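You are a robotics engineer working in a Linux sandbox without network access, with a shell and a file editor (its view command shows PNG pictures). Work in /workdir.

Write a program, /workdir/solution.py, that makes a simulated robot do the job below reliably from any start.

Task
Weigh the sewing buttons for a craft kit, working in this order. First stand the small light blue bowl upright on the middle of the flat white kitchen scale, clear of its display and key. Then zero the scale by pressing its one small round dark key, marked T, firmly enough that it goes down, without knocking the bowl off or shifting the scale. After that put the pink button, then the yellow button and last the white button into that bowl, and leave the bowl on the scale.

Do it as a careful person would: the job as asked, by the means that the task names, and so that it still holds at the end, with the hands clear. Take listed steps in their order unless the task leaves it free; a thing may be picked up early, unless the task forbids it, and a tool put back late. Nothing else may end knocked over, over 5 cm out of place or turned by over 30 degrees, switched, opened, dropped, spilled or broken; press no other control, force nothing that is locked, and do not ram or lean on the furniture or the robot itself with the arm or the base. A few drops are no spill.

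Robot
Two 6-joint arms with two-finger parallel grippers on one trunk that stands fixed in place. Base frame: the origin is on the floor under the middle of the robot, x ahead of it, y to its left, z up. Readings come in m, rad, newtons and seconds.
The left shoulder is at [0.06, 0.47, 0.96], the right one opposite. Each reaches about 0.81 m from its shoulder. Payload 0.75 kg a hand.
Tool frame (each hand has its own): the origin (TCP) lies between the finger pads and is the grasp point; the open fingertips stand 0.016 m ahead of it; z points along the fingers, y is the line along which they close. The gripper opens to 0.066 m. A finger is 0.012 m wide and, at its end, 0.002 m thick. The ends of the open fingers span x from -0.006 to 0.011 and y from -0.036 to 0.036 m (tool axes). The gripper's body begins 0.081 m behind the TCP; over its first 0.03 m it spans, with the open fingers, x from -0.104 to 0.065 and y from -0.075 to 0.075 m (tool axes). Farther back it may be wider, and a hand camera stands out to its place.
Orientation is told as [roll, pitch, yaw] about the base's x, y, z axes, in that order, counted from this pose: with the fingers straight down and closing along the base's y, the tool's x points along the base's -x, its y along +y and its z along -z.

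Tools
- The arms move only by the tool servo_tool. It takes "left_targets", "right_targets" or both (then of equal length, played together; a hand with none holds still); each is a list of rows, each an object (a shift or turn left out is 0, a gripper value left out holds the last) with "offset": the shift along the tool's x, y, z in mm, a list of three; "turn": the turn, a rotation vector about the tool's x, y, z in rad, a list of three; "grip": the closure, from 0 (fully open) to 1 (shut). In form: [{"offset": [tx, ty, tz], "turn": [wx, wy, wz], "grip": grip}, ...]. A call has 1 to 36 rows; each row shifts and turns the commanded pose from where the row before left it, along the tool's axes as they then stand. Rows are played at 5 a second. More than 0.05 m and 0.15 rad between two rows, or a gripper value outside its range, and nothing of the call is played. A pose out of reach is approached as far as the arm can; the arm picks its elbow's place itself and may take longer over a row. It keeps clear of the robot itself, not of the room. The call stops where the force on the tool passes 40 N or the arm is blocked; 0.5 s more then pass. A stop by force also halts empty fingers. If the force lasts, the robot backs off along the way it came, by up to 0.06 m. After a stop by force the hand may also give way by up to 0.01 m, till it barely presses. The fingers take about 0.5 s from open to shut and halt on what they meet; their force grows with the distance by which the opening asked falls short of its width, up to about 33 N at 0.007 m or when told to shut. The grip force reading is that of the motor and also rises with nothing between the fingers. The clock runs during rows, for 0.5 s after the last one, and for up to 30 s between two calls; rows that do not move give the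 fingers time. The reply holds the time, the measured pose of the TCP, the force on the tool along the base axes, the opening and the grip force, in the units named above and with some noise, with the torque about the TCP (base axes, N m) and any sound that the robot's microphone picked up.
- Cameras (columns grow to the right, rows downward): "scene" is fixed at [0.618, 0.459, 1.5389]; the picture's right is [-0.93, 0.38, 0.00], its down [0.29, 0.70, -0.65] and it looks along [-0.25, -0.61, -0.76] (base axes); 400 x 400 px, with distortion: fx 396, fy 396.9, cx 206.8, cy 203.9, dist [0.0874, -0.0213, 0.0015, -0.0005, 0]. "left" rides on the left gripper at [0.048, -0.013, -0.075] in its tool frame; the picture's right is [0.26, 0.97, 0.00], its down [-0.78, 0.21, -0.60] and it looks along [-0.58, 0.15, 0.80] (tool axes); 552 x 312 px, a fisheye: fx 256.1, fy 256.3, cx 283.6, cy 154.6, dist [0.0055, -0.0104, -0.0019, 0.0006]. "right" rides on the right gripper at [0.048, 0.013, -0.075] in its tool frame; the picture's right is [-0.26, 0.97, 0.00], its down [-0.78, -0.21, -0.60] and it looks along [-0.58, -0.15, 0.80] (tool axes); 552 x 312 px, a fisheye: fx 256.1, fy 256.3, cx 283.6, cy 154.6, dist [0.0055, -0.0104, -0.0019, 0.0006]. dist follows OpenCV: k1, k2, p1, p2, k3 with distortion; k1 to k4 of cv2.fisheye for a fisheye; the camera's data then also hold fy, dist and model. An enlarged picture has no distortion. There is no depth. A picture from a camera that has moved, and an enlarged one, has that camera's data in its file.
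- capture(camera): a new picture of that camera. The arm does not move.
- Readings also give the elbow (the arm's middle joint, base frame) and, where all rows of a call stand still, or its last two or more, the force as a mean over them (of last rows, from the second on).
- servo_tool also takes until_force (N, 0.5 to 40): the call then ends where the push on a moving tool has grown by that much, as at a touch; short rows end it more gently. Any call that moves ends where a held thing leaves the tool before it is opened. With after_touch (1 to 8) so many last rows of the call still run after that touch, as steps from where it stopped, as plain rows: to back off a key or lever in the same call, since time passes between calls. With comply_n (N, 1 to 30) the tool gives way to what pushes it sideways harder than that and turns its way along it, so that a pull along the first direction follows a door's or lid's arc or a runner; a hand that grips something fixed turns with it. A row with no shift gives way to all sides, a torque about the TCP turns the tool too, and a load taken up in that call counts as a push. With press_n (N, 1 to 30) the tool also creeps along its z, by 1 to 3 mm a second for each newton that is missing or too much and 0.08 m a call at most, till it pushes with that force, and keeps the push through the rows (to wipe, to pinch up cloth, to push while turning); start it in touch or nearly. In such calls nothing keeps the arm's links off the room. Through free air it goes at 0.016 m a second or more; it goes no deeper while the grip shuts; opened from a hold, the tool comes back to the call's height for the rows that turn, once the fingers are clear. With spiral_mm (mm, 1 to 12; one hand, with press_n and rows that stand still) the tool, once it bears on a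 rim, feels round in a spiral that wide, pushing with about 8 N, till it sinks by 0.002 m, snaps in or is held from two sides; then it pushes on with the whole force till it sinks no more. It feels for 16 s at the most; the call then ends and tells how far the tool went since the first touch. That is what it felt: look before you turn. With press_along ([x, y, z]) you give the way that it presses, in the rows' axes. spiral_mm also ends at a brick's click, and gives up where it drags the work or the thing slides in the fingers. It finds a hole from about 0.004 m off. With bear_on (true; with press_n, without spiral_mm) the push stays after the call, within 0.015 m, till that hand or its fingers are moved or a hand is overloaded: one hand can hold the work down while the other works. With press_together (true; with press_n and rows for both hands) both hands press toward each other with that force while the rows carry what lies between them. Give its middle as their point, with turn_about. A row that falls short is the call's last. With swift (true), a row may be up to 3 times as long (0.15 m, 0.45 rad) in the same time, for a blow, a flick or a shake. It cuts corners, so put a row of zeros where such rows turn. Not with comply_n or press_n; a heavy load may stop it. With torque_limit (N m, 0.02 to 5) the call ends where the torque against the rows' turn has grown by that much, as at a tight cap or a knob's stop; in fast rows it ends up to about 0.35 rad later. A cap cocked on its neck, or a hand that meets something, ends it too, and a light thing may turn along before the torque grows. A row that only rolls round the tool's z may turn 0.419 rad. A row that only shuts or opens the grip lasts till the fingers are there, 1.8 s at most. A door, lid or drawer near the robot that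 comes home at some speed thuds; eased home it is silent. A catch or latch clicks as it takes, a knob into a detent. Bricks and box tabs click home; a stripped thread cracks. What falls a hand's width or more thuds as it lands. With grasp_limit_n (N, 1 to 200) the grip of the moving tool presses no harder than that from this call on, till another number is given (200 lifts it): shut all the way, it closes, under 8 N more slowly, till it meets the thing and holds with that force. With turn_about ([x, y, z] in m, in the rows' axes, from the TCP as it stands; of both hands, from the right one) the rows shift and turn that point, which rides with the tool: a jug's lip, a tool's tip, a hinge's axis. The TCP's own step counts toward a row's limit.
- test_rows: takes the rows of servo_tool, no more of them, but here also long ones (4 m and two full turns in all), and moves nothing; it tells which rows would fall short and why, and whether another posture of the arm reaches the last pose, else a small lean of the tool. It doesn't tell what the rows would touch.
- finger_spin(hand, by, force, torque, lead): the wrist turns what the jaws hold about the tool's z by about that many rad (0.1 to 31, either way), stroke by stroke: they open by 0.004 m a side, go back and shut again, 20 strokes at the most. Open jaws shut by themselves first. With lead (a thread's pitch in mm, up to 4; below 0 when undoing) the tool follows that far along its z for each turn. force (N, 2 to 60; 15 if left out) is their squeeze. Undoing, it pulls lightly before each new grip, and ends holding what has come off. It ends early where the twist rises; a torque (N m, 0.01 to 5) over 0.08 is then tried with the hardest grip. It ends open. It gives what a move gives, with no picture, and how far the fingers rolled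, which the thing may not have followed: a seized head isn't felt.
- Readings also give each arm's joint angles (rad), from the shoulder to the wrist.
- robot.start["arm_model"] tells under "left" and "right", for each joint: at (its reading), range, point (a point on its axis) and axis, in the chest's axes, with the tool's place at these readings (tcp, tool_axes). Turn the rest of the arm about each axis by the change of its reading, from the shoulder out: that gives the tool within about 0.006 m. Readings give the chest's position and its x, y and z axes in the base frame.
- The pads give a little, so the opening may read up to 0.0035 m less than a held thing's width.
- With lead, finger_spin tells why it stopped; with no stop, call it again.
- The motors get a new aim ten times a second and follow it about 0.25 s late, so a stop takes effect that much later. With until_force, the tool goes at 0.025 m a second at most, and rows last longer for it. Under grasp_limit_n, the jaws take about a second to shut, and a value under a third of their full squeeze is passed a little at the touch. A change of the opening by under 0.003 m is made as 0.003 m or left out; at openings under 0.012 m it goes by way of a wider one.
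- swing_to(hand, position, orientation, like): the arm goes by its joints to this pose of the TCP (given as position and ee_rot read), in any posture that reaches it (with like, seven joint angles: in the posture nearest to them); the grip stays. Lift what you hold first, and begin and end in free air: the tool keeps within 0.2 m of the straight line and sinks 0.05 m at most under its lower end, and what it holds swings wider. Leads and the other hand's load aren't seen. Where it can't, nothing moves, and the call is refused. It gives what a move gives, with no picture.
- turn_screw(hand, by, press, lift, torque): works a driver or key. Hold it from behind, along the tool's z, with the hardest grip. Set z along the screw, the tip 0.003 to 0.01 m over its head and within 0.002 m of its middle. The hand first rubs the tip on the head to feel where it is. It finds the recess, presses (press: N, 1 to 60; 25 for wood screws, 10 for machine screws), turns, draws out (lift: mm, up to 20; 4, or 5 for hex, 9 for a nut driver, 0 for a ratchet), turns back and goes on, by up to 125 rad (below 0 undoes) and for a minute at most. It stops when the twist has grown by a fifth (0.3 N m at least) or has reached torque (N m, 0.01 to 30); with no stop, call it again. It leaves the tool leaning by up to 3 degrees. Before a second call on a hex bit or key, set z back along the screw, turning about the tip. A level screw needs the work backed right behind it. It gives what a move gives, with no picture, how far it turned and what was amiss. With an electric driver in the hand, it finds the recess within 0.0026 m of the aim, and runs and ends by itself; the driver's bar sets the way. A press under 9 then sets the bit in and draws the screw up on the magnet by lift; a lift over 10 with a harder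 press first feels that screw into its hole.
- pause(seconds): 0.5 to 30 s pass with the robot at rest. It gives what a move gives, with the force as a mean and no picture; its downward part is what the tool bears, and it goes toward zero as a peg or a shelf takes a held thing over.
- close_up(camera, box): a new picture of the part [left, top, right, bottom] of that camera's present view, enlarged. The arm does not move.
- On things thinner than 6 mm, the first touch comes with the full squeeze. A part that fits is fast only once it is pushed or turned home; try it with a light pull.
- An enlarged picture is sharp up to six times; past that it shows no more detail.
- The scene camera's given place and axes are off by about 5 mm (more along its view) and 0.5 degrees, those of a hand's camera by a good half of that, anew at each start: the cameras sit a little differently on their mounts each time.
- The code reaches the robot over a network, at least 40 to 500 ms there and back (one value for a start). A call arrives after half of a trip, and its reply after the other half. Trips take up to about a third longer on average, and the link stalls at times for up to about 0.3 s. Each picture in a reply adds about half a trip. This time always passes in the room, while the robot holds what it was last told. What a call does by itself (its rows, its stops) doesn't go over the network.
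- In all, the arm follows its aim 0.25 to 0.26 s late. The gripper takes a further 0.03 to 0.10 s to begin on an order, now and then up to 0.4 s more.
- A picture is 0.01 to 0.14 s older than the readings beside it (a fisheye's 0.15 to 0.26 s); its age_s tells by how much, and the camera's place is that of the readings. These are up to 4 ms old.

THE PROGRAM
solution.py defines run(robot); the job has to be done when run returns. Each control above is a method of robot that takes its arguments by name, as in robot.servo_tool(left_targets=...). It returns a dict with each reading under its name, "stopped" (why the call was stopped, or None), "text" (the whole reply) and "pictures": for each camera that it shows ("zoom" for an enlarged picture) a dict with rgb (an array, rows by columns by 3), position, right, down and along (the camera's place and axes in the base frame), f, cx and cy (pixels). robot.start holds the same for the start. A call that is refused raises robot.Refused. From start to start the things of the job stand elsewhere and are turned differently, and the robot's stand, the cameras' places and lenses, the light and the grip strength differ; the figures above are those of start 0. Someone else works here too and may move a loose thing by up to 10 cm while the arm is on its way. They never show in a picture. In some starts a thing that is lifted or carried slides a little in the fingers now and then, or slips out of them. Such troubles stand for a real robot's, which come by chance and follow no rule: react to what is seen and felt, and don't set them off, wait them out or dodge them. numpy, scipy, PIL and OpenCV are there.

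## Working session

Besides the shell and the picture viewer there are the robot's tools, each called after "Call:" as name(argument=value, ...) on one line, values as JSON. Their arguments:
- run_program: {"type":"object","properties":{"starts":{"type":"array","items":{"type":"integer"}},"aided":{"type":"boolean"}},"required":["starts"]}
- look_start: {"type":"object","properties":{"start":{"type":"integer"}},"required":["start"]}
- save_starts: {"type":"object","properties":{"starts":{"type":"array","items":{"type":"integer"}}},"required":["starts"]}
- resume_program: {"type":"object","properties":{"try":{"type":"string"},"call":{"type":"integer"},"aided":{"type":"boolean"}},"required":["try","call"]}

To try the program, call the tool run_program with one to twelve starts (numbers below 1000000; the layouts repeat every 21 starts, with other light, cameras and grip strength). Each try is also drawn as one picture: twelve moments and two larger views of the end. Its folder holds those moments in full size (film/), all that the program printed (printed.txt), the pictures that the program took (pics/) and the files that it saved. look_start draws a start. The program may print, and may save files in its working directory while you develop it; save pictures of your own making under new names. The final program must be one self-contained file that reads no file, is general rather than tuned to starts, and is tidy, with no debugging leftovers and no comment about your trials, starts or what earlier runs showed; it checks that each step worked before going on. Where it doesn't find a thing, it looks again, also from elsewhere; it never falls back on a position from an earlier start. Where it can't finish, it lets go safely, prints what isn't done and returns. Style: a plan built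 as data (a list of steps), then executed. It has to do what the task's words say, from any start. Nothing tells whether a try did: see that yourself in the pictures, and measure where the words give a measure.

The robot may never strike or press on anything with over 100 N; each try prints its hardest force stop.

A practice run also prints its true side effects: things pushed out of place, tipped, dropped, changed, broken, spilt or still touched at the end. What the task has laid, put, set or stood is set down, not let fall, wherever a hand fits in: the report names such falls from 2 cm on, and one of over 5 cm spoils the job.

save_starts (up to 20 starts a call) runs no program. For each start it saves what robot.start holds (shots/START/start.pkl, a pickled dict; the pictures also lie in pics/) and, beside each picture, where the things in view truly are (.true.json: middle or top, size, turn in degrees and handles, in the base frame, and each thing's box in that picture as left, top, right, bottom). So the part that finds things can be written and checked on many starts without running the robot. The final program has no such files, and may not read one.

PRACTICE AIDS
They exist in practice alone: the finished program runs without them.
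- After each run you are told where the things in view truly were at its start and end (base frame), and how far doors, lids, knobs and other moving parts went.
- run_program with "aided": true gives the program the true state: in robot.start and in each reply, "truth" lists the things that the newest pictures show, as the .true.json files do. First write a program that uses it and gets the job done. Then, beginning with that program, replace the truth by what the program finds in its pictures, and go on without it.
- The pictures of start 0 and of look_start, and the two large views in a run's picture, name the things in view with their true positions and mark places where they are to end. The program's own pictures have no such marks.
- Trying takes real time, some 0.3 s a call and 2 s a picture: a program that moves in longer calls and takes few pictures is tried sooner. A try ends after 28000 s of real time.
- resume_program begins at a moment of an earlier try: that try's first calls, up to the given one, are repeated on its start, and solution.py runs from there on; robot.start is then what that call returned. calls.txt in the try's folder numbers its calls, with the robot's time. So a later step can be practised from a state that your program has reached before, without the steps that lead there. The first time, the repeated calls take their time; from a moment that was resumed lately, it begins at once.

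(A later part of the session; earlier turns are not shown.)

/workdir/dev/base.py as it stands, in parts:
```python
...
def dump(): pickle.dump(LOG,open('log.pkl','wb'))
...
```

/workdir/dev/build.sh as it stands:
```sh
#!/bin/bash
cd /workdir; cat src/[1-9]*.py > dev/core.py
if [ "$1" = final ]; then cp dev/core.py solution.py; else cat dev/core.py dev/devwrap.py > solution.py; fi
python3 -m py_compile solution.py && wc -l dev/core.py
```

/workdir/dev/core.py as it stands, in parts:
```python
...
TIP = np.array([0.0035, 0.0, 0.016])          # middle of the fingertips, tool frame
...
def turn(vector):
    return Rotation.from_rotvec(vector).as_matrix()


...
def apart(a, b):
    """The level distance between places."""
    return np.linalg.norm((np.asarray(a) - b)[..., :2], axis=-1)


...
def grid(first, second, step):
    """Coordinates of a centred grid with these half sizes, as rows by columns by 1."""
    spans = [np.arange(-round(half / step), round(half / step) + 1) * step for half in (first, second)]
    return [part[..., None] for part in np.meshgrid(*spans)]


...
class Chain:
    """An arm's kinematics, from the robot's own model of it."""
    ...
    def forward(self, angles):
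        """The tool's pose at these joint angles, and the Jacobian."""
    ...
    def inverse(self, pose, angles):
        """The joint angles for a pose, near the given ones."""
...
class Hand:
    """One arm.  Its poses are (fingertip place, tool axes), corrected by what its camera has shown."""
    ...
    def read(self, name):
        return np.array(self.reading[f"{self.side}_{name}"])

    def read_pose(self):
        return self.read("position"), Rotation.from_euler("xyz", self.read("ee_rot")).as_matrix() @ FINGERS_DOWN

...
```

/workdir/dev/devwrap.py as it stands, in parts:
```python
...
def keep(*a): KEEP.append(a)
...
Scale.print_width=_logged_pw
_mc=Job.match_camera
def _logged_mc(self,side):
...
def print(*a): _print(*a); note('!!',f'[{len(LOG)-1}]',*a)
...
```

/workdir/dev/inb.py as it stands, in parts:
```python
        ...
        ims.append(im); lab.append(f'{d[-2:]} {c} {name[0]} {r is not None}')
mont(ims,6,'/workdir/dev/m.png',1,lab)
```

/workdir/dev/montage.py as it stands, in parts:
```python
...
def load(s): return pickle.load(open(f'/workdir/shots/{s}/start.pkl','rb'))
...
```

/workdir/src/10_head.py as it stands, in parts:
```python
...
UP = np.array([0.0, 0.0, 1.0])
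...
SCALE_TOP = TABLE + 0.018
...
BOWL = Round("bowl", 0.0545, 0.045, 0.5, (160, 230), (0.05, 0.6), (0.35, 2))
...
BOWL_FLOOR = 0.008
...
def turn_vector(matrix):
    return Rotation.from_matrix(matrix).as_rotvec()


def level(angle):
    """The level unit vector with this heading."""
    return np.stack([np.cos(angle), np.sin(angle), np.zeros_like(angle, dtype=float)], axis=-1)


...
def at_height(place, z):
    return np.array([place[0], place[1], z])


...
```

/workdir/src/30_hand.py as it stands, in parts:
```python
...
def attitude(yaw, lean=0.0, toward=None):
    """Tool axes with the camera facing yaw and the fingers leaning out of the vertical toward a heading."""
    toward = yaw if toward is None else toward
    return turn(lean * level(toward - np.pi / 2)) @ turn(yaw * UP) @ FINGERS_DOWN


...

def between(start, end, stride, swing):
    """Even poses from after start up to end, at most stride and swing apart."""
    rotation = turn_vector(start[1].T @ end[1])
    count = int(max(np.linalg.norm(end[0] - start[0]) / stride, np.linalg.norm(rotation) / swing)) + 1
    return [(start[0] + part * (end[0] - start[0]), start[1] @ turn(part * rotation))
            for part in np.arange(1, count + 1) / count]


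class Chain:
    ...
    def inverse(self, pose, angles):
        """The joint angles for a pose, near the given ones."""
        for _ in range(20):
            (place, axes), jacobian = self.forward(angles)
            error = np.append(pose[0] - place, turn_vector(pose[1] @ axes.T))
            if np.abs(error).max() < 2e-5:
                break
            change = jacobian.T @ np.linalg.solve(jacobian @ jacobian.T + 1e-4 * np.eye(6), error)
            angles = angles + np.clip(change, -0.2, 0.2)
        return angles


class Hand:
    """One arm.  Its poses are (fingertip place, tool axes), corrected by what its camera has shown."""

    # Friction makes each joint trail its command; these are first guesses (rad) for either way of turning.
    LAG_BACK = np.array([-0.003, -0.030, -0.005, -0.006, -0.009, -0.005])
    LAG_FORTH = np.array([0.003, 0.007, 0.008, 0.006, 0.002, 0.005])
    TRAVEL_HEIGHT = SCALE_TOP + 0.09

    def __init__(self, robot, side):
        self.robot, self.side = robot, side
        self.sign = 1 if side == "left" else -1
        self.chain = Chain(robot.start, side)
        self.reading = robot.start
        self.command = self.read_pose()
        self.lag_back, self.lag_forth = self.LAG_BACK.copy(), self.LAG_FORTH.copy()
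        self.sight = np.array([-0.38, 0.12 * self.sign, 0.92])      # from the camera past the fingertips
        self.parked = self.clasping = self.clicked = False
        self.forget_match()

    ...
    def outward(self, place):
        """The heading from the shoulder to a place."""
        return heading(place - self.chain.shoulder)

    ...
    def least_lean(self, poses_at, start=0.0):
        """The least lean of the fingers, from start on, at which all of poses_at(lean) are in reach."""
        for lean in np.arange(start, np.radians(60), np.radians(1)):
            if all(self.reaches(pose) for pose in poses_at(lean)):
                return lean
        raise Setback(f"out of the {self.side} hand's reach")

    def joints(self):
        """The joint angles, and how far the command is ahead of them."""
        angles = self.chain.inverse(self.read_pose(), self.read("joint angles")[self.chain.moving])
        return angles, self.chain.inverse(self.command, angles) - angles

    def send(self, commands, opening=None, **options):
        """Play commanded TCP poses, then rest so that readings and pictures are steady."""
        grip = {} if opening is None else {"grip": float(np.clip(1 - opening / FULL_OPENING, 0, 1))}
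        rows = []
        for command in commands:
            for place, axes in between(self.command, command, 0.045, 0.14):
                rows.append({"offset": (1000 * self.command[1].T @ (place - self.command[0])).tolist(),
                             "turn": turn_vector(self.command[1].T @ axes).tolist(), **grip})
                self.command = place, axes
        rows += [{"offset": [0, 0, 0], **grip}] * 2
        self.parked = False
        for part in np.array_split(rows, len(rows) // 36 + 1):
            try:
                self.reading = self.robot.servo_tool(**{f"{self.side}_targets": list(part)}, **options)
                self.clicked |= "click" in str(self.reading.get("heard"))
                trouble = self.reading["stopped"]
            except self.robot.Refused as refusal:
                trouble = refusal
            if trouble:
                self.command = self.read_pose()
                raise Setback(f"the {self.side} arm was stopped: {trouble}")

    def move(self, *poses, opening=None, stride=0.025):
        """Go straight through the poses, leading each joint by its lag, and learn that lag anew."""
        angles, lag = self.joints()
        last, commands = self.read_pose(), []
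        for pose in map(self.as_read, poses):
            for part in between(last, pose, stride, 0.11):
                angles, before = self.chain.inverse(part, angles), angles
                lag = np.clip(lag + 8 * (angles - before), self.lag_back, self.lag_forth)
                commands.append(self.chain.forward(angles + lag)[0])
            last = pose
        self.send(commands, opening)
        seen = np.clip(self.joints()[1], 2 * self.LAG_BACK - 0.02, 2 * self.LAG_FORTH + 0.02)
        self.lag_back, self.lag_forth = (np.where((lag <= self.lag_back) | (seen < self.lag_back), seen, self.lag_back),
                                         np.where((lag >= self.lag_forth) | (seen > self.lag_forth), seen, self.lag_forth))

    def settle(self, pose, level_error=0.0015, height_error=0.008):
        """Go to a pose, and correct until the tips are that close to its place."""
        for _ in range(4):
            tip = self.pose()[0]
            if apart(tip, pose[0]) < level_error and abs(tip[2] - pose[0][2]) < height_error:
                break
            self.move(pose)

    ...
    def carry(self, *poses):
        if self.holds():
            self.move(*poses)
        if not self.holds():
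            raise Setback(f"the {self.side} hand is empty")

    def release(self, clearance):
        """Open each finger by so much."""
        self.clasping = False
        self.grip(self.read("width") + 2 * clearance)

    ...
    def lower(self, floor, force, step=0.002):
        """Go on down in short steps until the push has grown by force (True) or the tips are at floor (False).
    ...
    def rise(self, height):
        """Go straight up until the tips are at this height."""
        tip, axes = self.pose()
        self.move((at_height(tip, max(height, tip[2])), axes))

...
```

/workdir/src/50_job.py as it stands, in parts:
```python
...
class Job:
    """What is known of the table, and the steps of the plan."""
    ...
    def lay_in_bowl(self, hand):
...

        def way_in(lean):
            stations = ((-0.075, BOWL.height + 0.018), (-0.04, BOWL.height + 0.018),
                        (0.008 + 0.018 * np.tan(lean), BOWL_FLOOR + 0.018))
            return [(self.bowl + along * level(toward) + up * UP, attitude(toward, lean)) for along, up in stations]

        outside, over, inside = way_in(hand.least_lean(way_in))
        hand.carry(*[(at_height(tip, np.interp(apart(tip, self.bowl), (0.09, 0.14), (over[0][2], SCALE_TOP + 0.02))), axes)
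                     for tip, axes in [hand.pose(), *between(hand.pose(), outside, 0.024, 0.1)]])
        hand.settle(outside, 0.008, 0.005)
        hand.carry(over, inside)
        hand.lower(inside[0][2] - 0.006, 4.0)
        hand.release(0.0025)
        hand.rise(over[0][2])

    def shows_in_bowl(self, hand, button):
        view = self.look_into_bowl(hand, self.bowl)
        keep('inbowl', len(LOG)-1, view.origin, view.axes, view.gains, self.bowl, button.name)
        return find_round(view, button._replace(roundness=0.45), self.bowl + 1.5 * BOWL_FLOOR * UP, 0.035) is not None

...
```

```bash
cd /workdir && cat dev/lag2.py dev/sum.py dev/tr.py dev/base.py; ls runs | tail -20; ls runs/011*
```

```text
import pickle,sys,glob,numpy as np
sys.path.insert(0,'/workdir/dev')
from core import *
np.set_printoptions(suppress=True,precision=1,linewidth=220)
def data(d,side):
    LOG,KEEP=pickle.load(open(d+'/log.pkl','rb'))
    class R: start=LOG[0][2]
    h=Hand.__new__(Hand); h.side=side; h.chain=Chain(R.start,side); h.reading=R.start; h.command=h.read_pose(); first=h.command; out=[]
    for i,(n,k,r) in enumerate(LOG):
        if n=='swing_to' and k['hand']==side:
            h.reading=r; h.command=(np.array(k['position']),Rotation.from_euler('xyz',k['orientation']).as_matrix()@FINGERS_DOWN); continue
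        if n!='servo_tool' or side+'_targets' not in k: continue
        q0=h.read('joint angles')[h.chain.moving]
        for row in k[side+'_targets']:
            p,A=h.command; h.command=(p+A@np.array(row['offset'])/1000,A@turn(row.get('turn',[0,0,0])))
        h.reading=r
        if r['stopped']: break
        q=h.read('joint angles')[h.chain.moving]
        out.append((h.command,h.read_pose(),q,q-q0,h.chain.forward(q)[1]))
    return h,first,out
def lags(x,first,out):
    G=turn(x[:3]); L=[]
    for (p,A),(pr,Ar),q,dq,J in out:
        p2=first[0]+x[3:6]+G@(p-first[0]); L.append(np.linalg.solve(J,np.append(p2-pr,turn_vector(G@A@Ar.T))))
    return np.array(L)
if __name__=='__main__':
  for d in sys.argv[1:]:
    for side in ('left','right'):
        h,first,out=data(d,side); dq=np.array([o[3] for o in out]); big=np.abs(dq)>0.04
        def res(x):
            return ((lags(x,first,out)-np.where(dq>0,x[12:18],x[6:12]))[big])*1000
        f0=least_squares(lambda y:res(np.append(np.zeros(6),y)),np.zeros(12),loss='soft_l1',f_scale=3)
        f=least_squares(res,np.zeros(18),loss='soft_l1',f_scale=3)
        print(d[-9:],side,'rms',f0.fun.std().round(1),'->',f.fun.std().round(1),'G',f.x[:6]*1000,'read rot',np.array(pickle.load(open(d+'/log.pkl','rb'))[0][0][2][side+'_ee_rot'])*1000,'back',np.round(f.x[6:12]*1000),'forth',np.round(f.x[12:]*1000))
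"""Short summary of runs: setbacks, worst move errors, phantom forces, calibration."""
import pickle,sys,glob,re,numpy as np
for d in sorted(sum((glob.glob(f'/workdir/runs/{a}*') for a in sys.argv[1:]),[])):
    N=open(d+'/notes.txt').read().split('\n'); LOG,KEEP=pickle.load(open(d+'/log.pkl','rb'))
    errs=[np.array(re.search(r'err \[(.*?)\]',l).group(1).split(),float) for l in N if ' mv ' in l]
    z=np.array(errs)[:,2]; F=max(np.linalg.norm(r[s+'_force']) for n,k,r in LOG if n=='servo_tool' for s in('left','right'))
    mounts=[re.findall(r'\[(.*?)\]',l)[2] for l in N if l.startswith('calib')]
    print(d.split('/')[-1],f'calls {len(LOG)} zerr {z.min():.0f}..{z.max():.0f} Fmax {F:.0f} mounts',[' '.join(m.split()) for m in mounts],'widths',[l.split()[-1] for l in N if 'print_w' in l])
    for l in N:
        if l.startswith('!!') and not l.endswith('done') or 'Error' in l: print('    ',l[:170])
import pickle,sys,numpy as np
LOG,KEEP=pickle.load(open(sys.argv[1]+'/log.pkl','rb'))
last={}
for i,(n,k,r) in enumerate(LOG):
    for t in r.get('truth',[]) or []:
        if t['name'] not in ('button','small bowl','kitchen scale'): continue
        c=np.array(t['centre']); key=t['name']
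        L=last.setdefault(key,[])
        if not any(np.linalg.norm(c-x)<0.0012 for x in L):
            L.append(c); print(i,key,np.round(c*1000,1),{a:t[a] for a in t if a in('tilt','tilt_deg','turn')})
import numpy as np, pickle, time
from scipy.spatial.transform import Rotation as Rot
R0=np.diag([-1.,1.,-1.])
SH={'left':np.array([0.06,0.47,0.96]),'right':np.array([0.06,-0.47,0.96])}
def rpy2R(r): return Rot.from_euler('xyz',r).as_matrix()@R0
def R2rpy(R): return Rot.from_matrix(R@R0).as_euler('xyz')
def ori(head,tilt,spin=0.):
    return Rot.from_euler('z',head).as_matrix()@Rot.from_euler('y',-tilt).as_matrix()@Rot.from_euler('z',spin).as_matrix()@R0
def head(h,p): return np.arctan2(p[1]-SH[h][1],p[0]-SH[h][0])
def pose(r,h): return np.array(r[h+'_position']),rpy2R(r[h+'_ee_rot'])
def rows(p0,Ra,p1,Rb,step=0.03,turn=0.12,grip=None):
    w=Rot.from_matrix(Ra.T@Rb).as_rotvec()
    n=int(max(1,np.ceil(np.linalg.norm(p1-p0)/step),np.ceil(np.linalg.norm(w)/turn)))
    out=[];R=Ra
    for i in range(n):
        r={'offset':[float(v) for v in R.T@(p1-p0)/n*1000],'turn':[float(v) for v in w/n]}
        if grip is not None: r['grip']=grip
        out.append(r); R=R@Rot.from_rotvec(w/n).as_matrix()
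    return out
LOG=[]
def log(tag,r):
    LOG.append((tag,r)); return r
def dump(): pickle.dump(LOG,open('log.pkl','wb'))
def thing(r,name): return [t for t in r['truth'] if t['name']==name]
class Proxy:
    def __init__(s,robot): s.r=robot; s.start=robot.start; s.Refused=robot.Refused; LOG.append(('start',{},robot.start))
    def __getattr__(s,n):
        f=getattr(s.r,n)
        def g(**k):
            r=f(**k); LOG.append((n,k,r)); return r
        return g
class Arm:
    def __init__(s,robot,h): s.robot=robot; s.h=h; s.r=robot.start; s.p,s.R=pose(robot.start,h)
    def go(s,p,R=None,grip=None,step=0.03,wait=0,**k):
        R=s.R if R is None else R; p=np.array(p,float)
        s.r=s.robot.servo_tool(**{s.h+'_targets':rows(s.p,s.R,p,R,step=step,grip=grip)+[{}]*wait},**k); s.p,s.R=p,R
        LOG[-1][1]['cmd']=(s.h,p,R)
        return pose(s.r,s.h)[0]
    def at(s,p,tilt,spin=0,**k): return s.go(p,ori(head(s.h,p),np.radians(tilt),np.radians(spin)),**k)
006_start1
007_start0
007_start1
007_start12
008_start0
009_start0
009_start1
009_start12
010_start12
010_start2
010_start3
010_start4
010_start5
010_start6
011_start3
011_start5
011_start6
011_start7
011_start8
011_start9
runs/011_start3:
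calls.txt
film
film.png
log.pkl
notes.txt
pics
printed.txt
solution.py

runs/011_start5:
calls.txt
film
film.png
log.pkl
notes.txt
pics
printed.txt
solution.py

runs/011_start6:
calls.txt
film
film.png
log.pkl
notes.txt
pics
printed.txt
solution.py

runs/011_start7:
calls.txt
film
film.png
log.pkl
notes.txt
pics
printed.txt
solution.py

runs/011_start8:
calls.txt
film
film.png
log.pkl
notes.txt
pics
printed.txt
solution.py

runs/011_start9:
calls.txt
film
film.png
log.pkl
notes.txt
pics
printed.txt
solution.py
```

```bash
cd /workdir && d=$(ls -d runs/011* | head -1); echo $d; grep -v ' find ' $d/notes.txt | cut -c1-220 | head -90
```

```text
runs/011_start3
  [1] mv l [360.  519.9 979.9] err [-2.1 -2.1 -3.6] [-1.5  0.2  0.1] F -6.0 w 66.1
  [2] mv r [ 360.  -520.1  979.9] err [-0.3  0.1  1.8] [-0.9 -0.9  0.1] F 3.0 w 66.1
== [4] match the left hand's camera
  [5] mv l [ 407.3   91.6 1025.3] err [0.3 0.9 6.2] [ 0.2 -0.9  0.7] F -10.8 w 66.1
  [7] mv l [491.8  63.7 864.7] err [-1.5 -0.9 -6.3] [ 0.5  0.4 -0.4] F 0.5 w 33.9
  [9] mv l [360.  519.9 979.9] err [-0.3 -2.3  1. ] [-0.9 -0.8  0.1] F -8.3 w 33.9
calib left [ 2.3  0.  -0.3] [6.  6.4 4.4] [-0.2  0.1  2.6]
== [11] match the right hand's camera
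  [12] mv r [ 399.7  -56.3 1015.8] err [ 2.1 -2.7 -9.5] [-1.4  0.2 -0.1] F -7.8 w 66.1
  [14] mv r [484.2   1.8 854.9] err [ 1.8 -2.9 -2.3] [-0.5  0.4  0.1] F 0.3 w 33.9
  [16] mv r [484.8  -6.  868. ] err [  1.2   1.2 -14.2] [-0.3  0.4  0.1] F -0.4 w 33.9
  [17] mv r [ 360.  -520.1  979.9] err [-2.4  5.8  6.8] [ 0.1 -1.4 -0.3] F -8.0 w 33.9
calib right [-1.4  0.4 -5. ] [9.4 3.7 1.5] [-0.  -0.7  2.1]
== [19] stand the bowl on the scale
  [20] mv r [ 598.  -200.2  890.3] err [ 4.6 -6.3  6.3] [-0.1 -0.7 -0.2] F -2.2 w 66.1
  [22] mv r [ 595.7 -215.7  837.2] err [-0.6 -0.3 -0.4] [-0.3  0.1  0.1] F 2.0 w 66.1
  [24] mv r [ 587.6 -219.5  868. ] err [ -3.4  -2.7 -25.4] [-1.   1.8  0. ] F -5.2 w 66.1
  [25] mv r [ 640.  -144.3  831.1] err [ 1.2 -0.7 23.3] [ 0.6 -1.2 -0.2] F 1.5 w 66.1
  [27] grip 40.0 -> 40.0 gf 0.0 F 2.6
  [28] mv r [ 659.6 -131.7  788.4] err [ 0.9 -1.2  0.3] [0.  0.1 0.1] F 2.8 w 40.0
  [29] grip 0.0 -> 4.5 gf 32.4 F 3.5
  [30] mv r [504.1   5.5 833.9] err [ -1.5  -0.5 -12.3] [-0.6  0.5 -0.1] F -2.0 w 4.5
  [31] mv r [503.9   5.3 819.8] err [-1.2 -0.1  1.8] [ 0.1 -0.2 -0. ] F 0.4 w 4.5
  [45] lower True tip [505.5   7.7 806.1] F 0.4 1.7@835.5 2.4@835.7 3.4@835.3 3.0@833.0 3.3@832.7 1.9@828.2 2.8@827.9 3.8@827.7 3.8@824.8 3.4@822.6 3.5@822.1 4.6@820.5 6.0@820.0 8.0@819.8
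  [46] grip 28.5 -> 28.3 gf 0.1 F 4.0
  [47] mv r [490.   -8.4 868. ] err [ -3.7  -4.9 -25.6] [-1.7  1.5 -0. ] F -4.4 w 28.3
  [48] mv r [481.3 -18.5 868. ] err [-0.6  0.6  1.8] [-0.1  0.1  0. ] F -2.9 w 28.3
  [49] mv r [484.2   1.8 877.4] err [ 1.8  3.4 25.8] [ 1.8 -1.4  0.6] F -3.4 w 66.1
  [51] mv r [ 360.  -520.1  979.9] err [ 0.6  5.7 -1. ] [ 0.7  0.1 -0.3] F -8.2 w 66.1
== [52] zero the scale
  [54] mv r [489.  -78.4 810.2] err [ 8.1 -4.7  6.8] [ 0.1 -0.8 -0. ] F 4.6 w 66.1
  [56] grip 0.0 -> 0.0 gf 25.7 F 2.8
  [57] mv r [503.1 -73.  794.3] err [ 2.  -2.7 -0.3] [-0.  -0.4 -0.3] F 4.9 w 0.0
  [58] mv r [503.1 -73.  794.3] err [-0.5 -1.6 -3.6] [-0.2  0.3 -0.1] F 1.9 w 0.0
  [59] mv r [503.1 -73.  794.3] err [-0.7  0.7 -0.9] [-0.2  0.3  0.2] F 1.3 w 0.0
  [60] mv r [503.1 -73.  787.3] err [1.5 2.8 3.1] [ 0.3 -0.3  0.2] F 4.4 w 0.0
  [69] lower True tip [504.1 -70.3 780.2] F 4.4 4.4@803.0 4.6@802.5 4.6@800.3 3.9@797.0 5.4@796.3 5.8@796.0 7.1@795.1 9.4@795.0 11.1@794.9
  [70] mv r [504.1 -70.3 826.3] err [ -7.9  -4.6 -29.5] [-2.   2.1 -0. ] F -7.9 w 0.0
  [71] mv r [495.7 -75.6 868. ] err [-0.9  1.5  0.9] [ 0.1 -0.1 -0.1] F -7.1 w 0.0
  [72] mv r [434.3 -50.3 851.6] err [1.9 1.  6.6] [ 0.4 -0.2  0.2] F -0.0 w 66.1
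  [73] print_width 29.1
  [74] mv r [ 360.  -520.1  979.9] err [-4.7  3.6  5.3] [ 0.2 -1.9 -0.1] F -8.3 w 66.1
== [75] put the pink button into the bowl
  [77] mv l [407.2 291.9 868. ] err [ 4.  -1.8  6.9] [-0.6 -1.4 -0.2] F 0.8 w 66.1
  [79] mv l [434.8 288.9 794.2] err [-4.1 -0.  -1.7] [ 0.3  0.5 -0.5] F 5.4 w 38.1
  [81] mv l [447.2 287.6 777.8] err [ 1.7 -2.6 -0.2] [-0.  -0.2  0. ] F 4.2 w 38.1
  [82] mv l [447.2 287.6 777.8] err [ 2.1 -0.4 -1.1] [-0.1 -0.2  0. ] F -3.9 w 38.1
  [83] mv l [447.2 287.6 777.8] err [-2.7  1.6 -1.8] [0.2 0.8 0.2] F -8.0 w 38.1
  [84] mv l [447.2 287.6 777.8] err [-1.2  1.1 -0.8] [ 0.2  0.4 -0.1] F -7.0 w 38.1
  [85] mv l [447.2 287.6 771.8] err [0.7 0.5 1.2] [-0.1 -0.3  0. ] F 3.8 w 38.1
  [90] lower True tip [447.  288.6 764.1] F 3.8 5.2@782.1 5.3@780.4 5.1@777.6 7.0@775.7 9.9@775.7
  [92] grip 0.0 -> 23.8 gf 12.7 F 11.4
  [93] mv l [476.6  88.5 841. ] err [-0.8  3.8 -4.2] [0.6 0.4 0.2] F 2.0 w 23.5
  [94] mv l [543.5  27.3 804. ] err [ 0.8 -0.3 -1.1] [ 0.3 -0.3 -0. ] F 1.5 w 23.5
  [97] lower False tip [544.4  27.  798.3] F 1.5 2.1@812.9 3.5@811.5 3.7@810.0
  [98] grip 28.5 -> 28.6 gf 0.0 F 3.9
  [99] mv l [545.4  25.7 841. ] err [-1.6 -0.4 -8.1] [0.2 0.6 0.1] F -7.0 w 28.6
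  [100] mv l [532.9  35.3 868. ] err [ 1.8 -1.3  4.5] [-0.5 -0.5  0.1] F -2.4 w 28.6
  [101] mv l [485.6  64.1 885.4] err [ 0.1  2.9 -1.4] [0.1 0.1 0. ] F -8.4 w 65.5
  [103] mv l [360.  519.9 979.9] err [ 1.1 -2.9  3.2] [-0.9 -0.8 -0.2] F -9.0 w 65.5
== [104] put the yellow button into the bowl
  [106] mv l [375.2 123.7 868. ] err [2.8 0.6 5.3] [ 0.5 -0.9  0.1] F -0.8 w 65.5
  [108] mv l [398.5 112.2 793.7] err [-1.8 -2.8 -0.6] [-0.2 -0.1 -0.5] F 5.5 w 38.6
  [110] mv l [410.2 106.6 776.9] err [-1.  -0.4 -0.1] [-0.  0.  0.] F 3.0 w 38.6
  [111] mv l [410.2 106.6 770.9] err [-0.3 -0.   0.4] [0.1 0.1 0. ] F 4.2 w 38.6
  [118] lower True tip [411.7 105.6 762.7] F 4.2 4.6@781.4 4.2@781.1 4.2@778.3 4.4@776.7 4.2@775.1 5.9@774.4 10.4@774.3
  [120] grip 0.0 -> 23.8 gf 12.3 F 10.5
  [121] mv l [475.2  87.1 841. ] err [-1.6  0.9 -5.4] [ 0.5  0.4 -0.2] F -3.7 w 23.8
  [122] mv l [475.2  87.1 841. ] err [ 0.8  0.5 -0.8] [-0.2  0.   0.1] F -5.6 w 23.8
  [123] mv l [541.9  25.6 804. ] err [-0.6  1.5 -0.7] [0.4 0.1 0.2] F 1.3 w 23.8
  [126] lower False tip [542.5  26.4 798.9] F 1.3 2.5@813.9 2.7@811.6 4.0@810.6
  [127] grip 28.5 -> 28.6 gf 0.1 F 3.1
  [128] mv l [543.1  25.7 841. ] err [ 1.4 -1.7 -1.4] [-0.1  0.3  0.1] F -7.2 w 28.6
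  [129] mv l [535.7  32.1 868. ] err [ 1.9 -1.1  4.6] [-0.5 -0.5  0. ] F -1.9 w 28.6
  [130] mv l [484.   62.6 885.4] err [ 1.4  4.1 -1.7] [ 0.4 -0.1  0.2] F -5.3 w 65.5
  [132] mv l [360.  519.9 979.9] err [-2.1 -3.   1.5] [-1.1 -1.  -0. ] F 0.4 w 65.5
== [133] put the white button into the bowl
  [136] mv l [496.2  91.1 868.7] err [-1.2 -0.8 -0.1] [ 0.7 -0.3  0.3] F -2.6 w 65.5
  [138] mv l [360.  519.9 979.9] err [ 1.4  1.6 -2. ] [-0.8 -0.  -0.2] F -0.2 w 65.5
  [144] mv l [297.3 129.  962.4] err [-2.9  2.7 -0.5] [ 0.9 -0.8  0.2] F -5.0 w 65.5
  [146] mv l [329.4  71.5 868. ] err [-0.1  0.7  1.2] [ 0.6 -0.  -0. ] F 0.0 w 65.5
  [148] mv l [348.7  56.8 794. ] err [ 0.6 -4.1  2.6] [-1.  -0.3 -0.3] F 4.8 w 37.5
  [150] mv l [359.2  49.  776.6] err [-2.4  2.6 -3.2] [ 0.3  0.3 -0.1] F 2.6 w 37.5
  [151] mv l [359.2  49.  776.6] err [-0.1  0.9 -1.4] [ 0.2  0.  -0.3] F 2.5 w 37.5
  [152] mv l [359.2  49.  770.6] err [ 0.3 -0.6  2. ] [ 0.3  0.1 -0.1] F 3.0 w 37.5
  [159] lower True tip [361.4  46.4 762. ] F 3.0 3.6@782.1 4.5@782.0 4.8@779.5 4.5@776.6 4.6@775.9 5.3@773.6 8.7@773.6
  [161] mv l [361.4  46.4 778.6] err [ 0.2 -0.7 -2.6] [-0.3 -0.2  0.2] F -8.4 w 37.5
  [162] mv l [357.9  51.2 776.6] err [ 2.7 -3.9  4. ] [-0.5 -0.3  0.4] F -6.8 w 37.5
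  [163] mv l [357.9  51.2 776.6] err [-0.3  0.5  1.1] [0.1 0.1 0.1] F -5.7 w 37.5
  [164] mv l [357.9  51.2 770.6] err [-1.   1.3 -2.1] [ 0.3  0.3 -0.4] F 3.6 w 37.5
```

```bash
cd /workdir && cat > dev/lag3.py <<'EOF'
"""Collect commanded joint paths and the joints reached, for testing lag models offline."""
import pickle,sys,glob,numpy as np
sys.path.insert(0,'/workdir/dev')
from core import *
def data(d,side):
    LOG,KEEP=pickle.load(open(d+'/log.pkl','rb'))
    class R: start=LOG[0][2]
    h=Hand.__new__(Hand); h.side=side; h.chain=Chain(R.start,side); h.reading=R.start; h.command=h.read_pose(); out=[]
    ang=lambda: h.chain.inverse(h.read_pose(),h.read('joint angles')[h.chain.moving])
    for i,(n,k,r) in enumerate(LOG):
        if n!='servo_tool' or side+'_targets' not in k: continue
        q0=ang(); c=h.chain.inverse(h.command,q0); path=[c]
        for row in k[side+'_targets']:
            p,A=h.command; h.command=(p+A@np.array(row['offset'])/1000,A@turn(row.get('turn',[0,0,0])))
            c=h.chain.inverse(h.command,c); path.append(c)
        h.reading=r
        if r['stopped']: h.command=h.read_pose(); continue
        q=ang(); (p,A),J=h.chain.forward(q); tip=p+A@TIP
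        Jt=J[:3]+np.cross(J[3:].T,A@TIP).T
        wrist=p+A@h.chain.wrist; elbow=np.array(r[side+'_elbow'])
        out.append(dict(i=i,q0=q0,path=np.array(path),q=q,J=Jt,tip=tip,reach=apart(wrist,h.chain.shoulder),er=apart(elbow,h.chain.shoulder),tr=apart(tip,h.chain.shoulder),w=r[side+'_width'],step=np.linalg.norm(Jt@(path[-1]-path[0]))))
    return out
if __name__=='__main__':
    D={}
    for d in sorted(glob.glob('/workdir/runs/009*')+glob.glob('/workdir/runs/01*')):
        for side in('left','right'): D[d[-11:],side]=data(d,side)
    pickle.dump(D,open('/workdir/dev/lagdata.pkl','wb')); print(len(D),sum(map(len,D.values())))
EOF
python3 dev/lag3.py
cat > dev/lag4.py <<'EOF'
import pickle,numpy as np,matplotlib; matplotlib.use('Agg'); import matplotlib.pyplot as plt
D=pickle.load(open('/workdir/dev/lagdata.pkl','rb'))
fig,ax=plt.subplots(2,3,figsize=(16,9)); ax=ax.ravel()
for key,L in D.items():
    for o in L:
        if o['step']<0.006: continue
        for j in range(6):
            c=o['path'][:,j]; 
            # final monotone run
            d=np.diff(c); d=d[np.abs(d)>1e-4]
            if not len(d): continue
            s=np.sign(d[-1]); run=0
            for x in d[::-1]:
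                if np.sign(x)!=s: break
                run+=abs(x)
            if run<0.09: continue
            ax[j].plot(o['reach'],1000*(c[-1]-o['q'][j]),'.',color='r' if s>0 else 'b',ms=3)
for j in range(6): ax[j].set_title(f'joint {j}'); ax[j].grid()
plt.tight_layout(); plt.savefig('/workdir/dev/m.png',dpi=70)
EOF
python3 dev/lag4.py
```

```text
30 2739Traceback (most recent call last):
  File "/workdir/dev/lag4.py", line 1, in <module>
    import pickle,numpy as np,matplotlib; matplotlib.use('Agg'); import matplotlib.pyplot as plt
    ^^^^^^^^^^^^^^^^^^^^^^^^^^^^^^^^^^^^
ModuleNotFoundError: No module named 'matplotlib'
```

```bash
cd /workdir && cat > dev/lag4.py <<'EOF'
import pickle,numpy as np,cv2
D=pickle.load(open('/workdir/dev/lagdata.pkl','rb'))
im=np.full((2*400,3*500,3),255,np.uint8)
def px(j,x,y): return int((j%3)*500+20+(x-0.2)/0.35*460),int((j//3)*400+200-y*2.6)
for j in range(6):
    for y in range(-70,71,10): cv2.line(im,px(j,0.2,y),px(j,0.55,y),(200,200,200) if y else (0,0,0)); cv2.putText(im,str(y),px(j,0.19,y),0,0.35,(0,0,0))
for key,L in D.items():
    for o in L:
        if o['step']<0.006: continue
        for j in range(6):
            c=o['path'][:,j]; 
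            d=np.diff(c); d=d[np.abs(d)>1e-4]
            if not len(d): continue
            s=np.sign(d[-1]); run=0
            for x in d[::-1]:
                if np.sign(x)!=s: break
                run+=abs(x)
            if run<0.09: continue
            cv2.circle(im,px(j,o['reach'],1000*(c[-1]-o['q'][j])),2,(0,0,255) if s>0 else (255,0,0),-1)
cv2.imwrite('/workdir/dev/m.png',im)
print(np.percentile([o['reach'] for L in D.values() for o in L],[0,10,50,90,100]))
EOF
python3 dev/lag4.py
```

```text
[0.2451736  0.42000139 0.52342446 0.58649793 0.59679967]
```

View /workdir/dev/m.png

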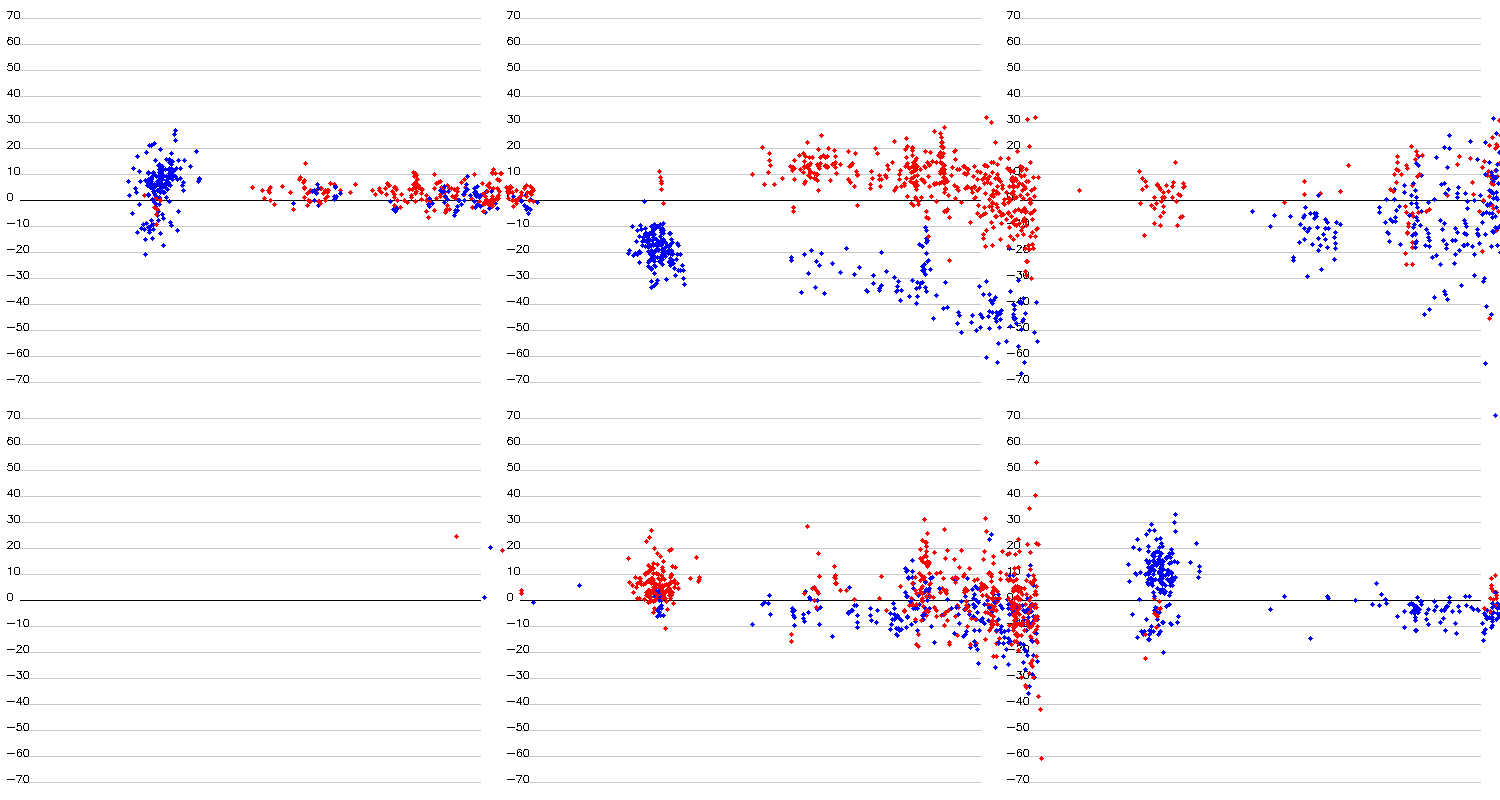

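```bash
cd /workdir && cat > dev/lag5.py <<'EOF'
import pickle,numpy as np
from scipy.optimize import least_squares
np.set_printoptions(suppress=True,precision=1,linewidth=200)
D=pickle.load(open('/workdir/dev/lagdata.pkl','rb'))
def run(x,detail=False):
    h=np.abs(np.array([x[0],x[1],x[2],3,x[3],3]))/1000; gain=x[4]; sag=x[5]; hs=x[6]/1000; soft=x[7]
    E=[];I=[]
    for key,L in D.items():
        s=np.zeros(6); bias=np.zeros(3); first=True
        for o in L:
            hh=h.copy(); hh[1]+=hs*(o['reach']-0.5)/0.1
            for d in np.diff(o['path'],axis=0): s=np.clip(s+soft*d,-hh,hh)
            lag=o['J']@(o['path'][-1]-o['q'])
            pred=o['J']@s+bias+np.array([0,0,sag/1000*(o['tr']-0.5)/0.1])
            e=lag-pred; bias=bias+(1 if first else gain)*e
            if o['step']>0.006 and not first and o['tip'][2]<0.93: E.append(e*1000); I.append((key,o['i'],o['step']))
            first=False
    return (np.array(E),I) if detail else np.array(E).ravel()
f=least_squares(run,[2,20,5,3,0.8,2,3,1],loss='soft_l1',f_scale=2,x_scale=[1,1,1,1,.1,1,1,.1],diff_step=1e-2)
np.set_printoptions(precision=2); print(f.x)
for x in (f.x,[2,20,5,3,1,0,0,1],[2,20,5,3,0.7,0,0,1],[2,20,5,3,1,3,3,1]):
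    E,I=run(np.array(x,float),True); print(len(E),'rms',E.std(0),'pct z',np.percentile(E[:,2],[0,1,5,50,95,99,100]),'level',np.percentile(np.hypot(*E[:,:2].T),[50,95,99,100]))
E,I=run(f.x,True)
for k in np.argsort(-np.abs(E[:,2]))[:12]: print(I[k],E[k])
EOF
python3 dev/lag5.py; python3 - <<'EOF'
import glob,re,numpy as np
E=[]
for d in glob.glob('/workdir/runs/009*')+glob.glob('/workdir/runs/01*'):
    for l in open(d+'/notes.txt'):
        if ' mv ' in l:
            a=[np.array(x.split(),float) for x in re.findall(r'\[(.*?)\]',l)[1:3]]
            if a[0][2]<930: E.append(a[1])
E=np.array(E); print('as run',len(E),E.std(0).round(1),np.percentile(E[:,2],[0,1,5,50,95,99,100]),np.percentile(np.hypot(*E[:,:2].T),[50,95,99,100]).round(1))
EOF
```

```text
[ 2.57 21.31  5.78  4.62  0.41  3.1   1.24  0.97]
1041 rms [1.42 1.68 3.27] pct z [-28.9   -6.39  -3.47   0.23   6.34  10.51  28.22] level [1.64 4.23 5.72 7.91]
1041 rms [1.67 2.08 4.46] pct z [-25.12  -6.93  -3.95   0.63   9.35  17.13  23.19] level [1.72 5.37 7.46 9.63]
1041 rms [1.5  1.81 3.83] pct z [-25.89  -6.24  -3.17   1.05   8.9   13.19  25.71] level [1.61 4.62 6.7  8.28]
1041 rms [1.68 2.09 3.8 ] pct z [-27.74  -8.62  -4.71  -0.06   7.12  12.51  26.5 ] level [1.75 5.44 7.51 9.51]
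(('/010_start6', 'left'), 184, np.float64(0.02452473292919905)) [ -5.72   1.81 -28.9 ]
(('/010_start2', 'right'), 69, np.float64(0.06440572568121943)) [ 3.71  2.32 28.22]
(('010_start12', 'left'), 133, np.float64(0.07461955610357267)) [ 2.32 -1.16 18.36]
(('/010_start6', 'left'), 131, np.float64(0.03899691730940388)) [ 1.8  -2.35 16.63]
(('/011_start8', 'left'), 187, np.float64(0.07946041044711903)) [ 3.43 -3.93 14.15]
(('009_start12', 'right'), 181, np.float64(0.08008695774104072)) [ 0.97 -0.9  13.16]
(('/011_start7', 'left'), 235, np.float64(0.08061462089570685)) [ 2.13 -3.43 13.04]
(('/010_start2', 'right'), 29, np.float64(0.2802185666751667)) [-0.54  2.95 12.89]
(('/009_start1', 'left'), 120, np.float64(0.041003690407749996)) [ 3.78 -2.18 11.44]
(('009_start12', 'right'), 465, np.float64(0.08139392510662154)) [ 0.45  0.13 11.06]
(('/010_start4', 'left'), 96, np.float64(0.09678445139942052)) [ -4.23   2.39 -10.95]
(('/011_start7', 'left'), 97, np.float64(0.08125399983164636)) [ 2.67 -1.53 10.54]
as run 1133 [2.4 2.4 7.2] [-34.    -26.076 -13.3    -0.3     8.34   22.436  31.7  ] [ 2.2  6.7  8.8 15.1]
```

```bash
cd /workdir && python3 - <<'EOF'
import re
p='src/30_hand.py'; s=open(p).read()
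a=s.index('    # Friction makes each joint trail'); b=s.index('    TRAVEL_HEIGHT =')
s=s[:a]+'''    FRICTION = np.array([0.0025, 0.021, 0.006, 0.003, 0.005, 0.003])      # how far each joint trails its command
    SAG = 0.03                                                            # of the tool, for each metre of reach
'''+s[b:]
s=s.replace('''        self.lag_back, self.lag_forth = self.LAG_BACK.copy(), self.LAG_FORTH.copy()
''','''        self.lag = np.zeros(6)          # of each joint, by the way it has last turned
        self.trim = np.zeros(6)         # shift and turn that make up for what else keeps the tool off its command
''')
a=s.index('    def joints(self):'); b=s.index('    def send(self')
s=s[:a]+s[b:]
a=s.index('    def move(self'); b=s.index('    def settle(')
s=s[:a]+'''    def move(self, *poses, opening=None):
        """Go straight through the poses, allowing for friction and sag, and trim by what is missed."""
        last, commands = self.read_pose(), []
        angles = self.chain.inverse(last, self.read("joint angles")[self.chain.moving])
        for pose in map(self.as_read, poses):
            for part in between(last, pose, 0.025, 0.11):
                angles, before = self.chain.inverse(part, angles), angles
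                self.lag = np.clip(self.lag + 8 * (angles - before), -self.FRICTION, self.FRICTION)
                place, axes = self.chain.forward(angles + self.lag)[0]
                sag = self.SAG * apart(place, self.chain.points[1]) * UP
                commands.append((place + sag + self.trim[:3], turn(self.trim[3:]) @ axes))
            last = pose
        self.send(commands, opening)
        self.trim = np.clip(self.trim + 0.7 * difference(last, self.read_pose()), -0.05, 0.05)

'''.replace('self.chain.points[1]','self.chain.shoulder')+s[b:]
s=s.replace('''def between(start''','''def difference(goal, pose):
    """The shift and the turn that take a pose to a goal."""
    return np.append(goal[0] - pose[0], turn_vector(goal[1] @ pose[1].T))


def between(start''')
s=s.replace('''            (place, axes), jacobian = self.forward(angles)
            error = np.append(pose[0] - place, turn_vector(pose[1] @ axes.T))
''','''            reached, jacobian = self.forward(angles)
            error = difference(pose, reached)
''')
open(p,'w').write(s)

p='src/50_job.py'; s=open(p).read()
a=s.index('        def way_in(lean):'); b=s.index('    def shows_in_bowl')
s=s[:a]+'''        def way_in(lean):
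            beyond = 0.008 + 0.018 * np.tan(lean)
            stations = ((-0.085, BOWL.height + 0.027), (beyond, BOWL.height + 0.027), (beyond, BOWL_FLOOR + 0.02))
            return [(self.bowl + along * level(toward) + up * UP, attitude(toward, lean)) for along, up in stations]

        outside, over, inside = way_in(hand.least_lean(way_in))
        hand.carry(*[(at_height(tip, np.interp(apart(tip, self.bowl), (0.1, 0.15), (over[0][2], SCALE_TOP + 0.025))), axes)
                     for tip, axes in [hand.pose(), *between(hand.pose(), outside, 0.024, 0.1)]])
        hand.settle(outside, 0.008, 0.007)
        hand.carry(over)
        hand.carry(inside)
        hand.lower(self.bowl[2] + BOWL_FLOOR + 0.012, 4.0)
        hand.release(0.0025)
        hand.rise(over[0][2])

'''+s[b:]
s=s.replace("        keep('inbowl', len(LOG)-1, view.origin, view.axes, view.gains, self.bowl, button.name)\n","")
open(p,'w').write(s)

p='dev/devwrap.py'; s=open(p).read()
s=s.replace("_mc=Job.match_camera","""_lib=Job.look_into_bowl
def _logged_lib(self,*a):
    view=_lib(self,*a); keep('inbowl', len(LOG)-1, view.origin, view.axes, view.gains, self.bowl, ''); return view
Job.look_into_bowl=_logged_lib
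_mc=Job.match_camera""")
open(p,'w').write(s)
EOF
dev/build.sh
```

```text
965 dev/core.py
```

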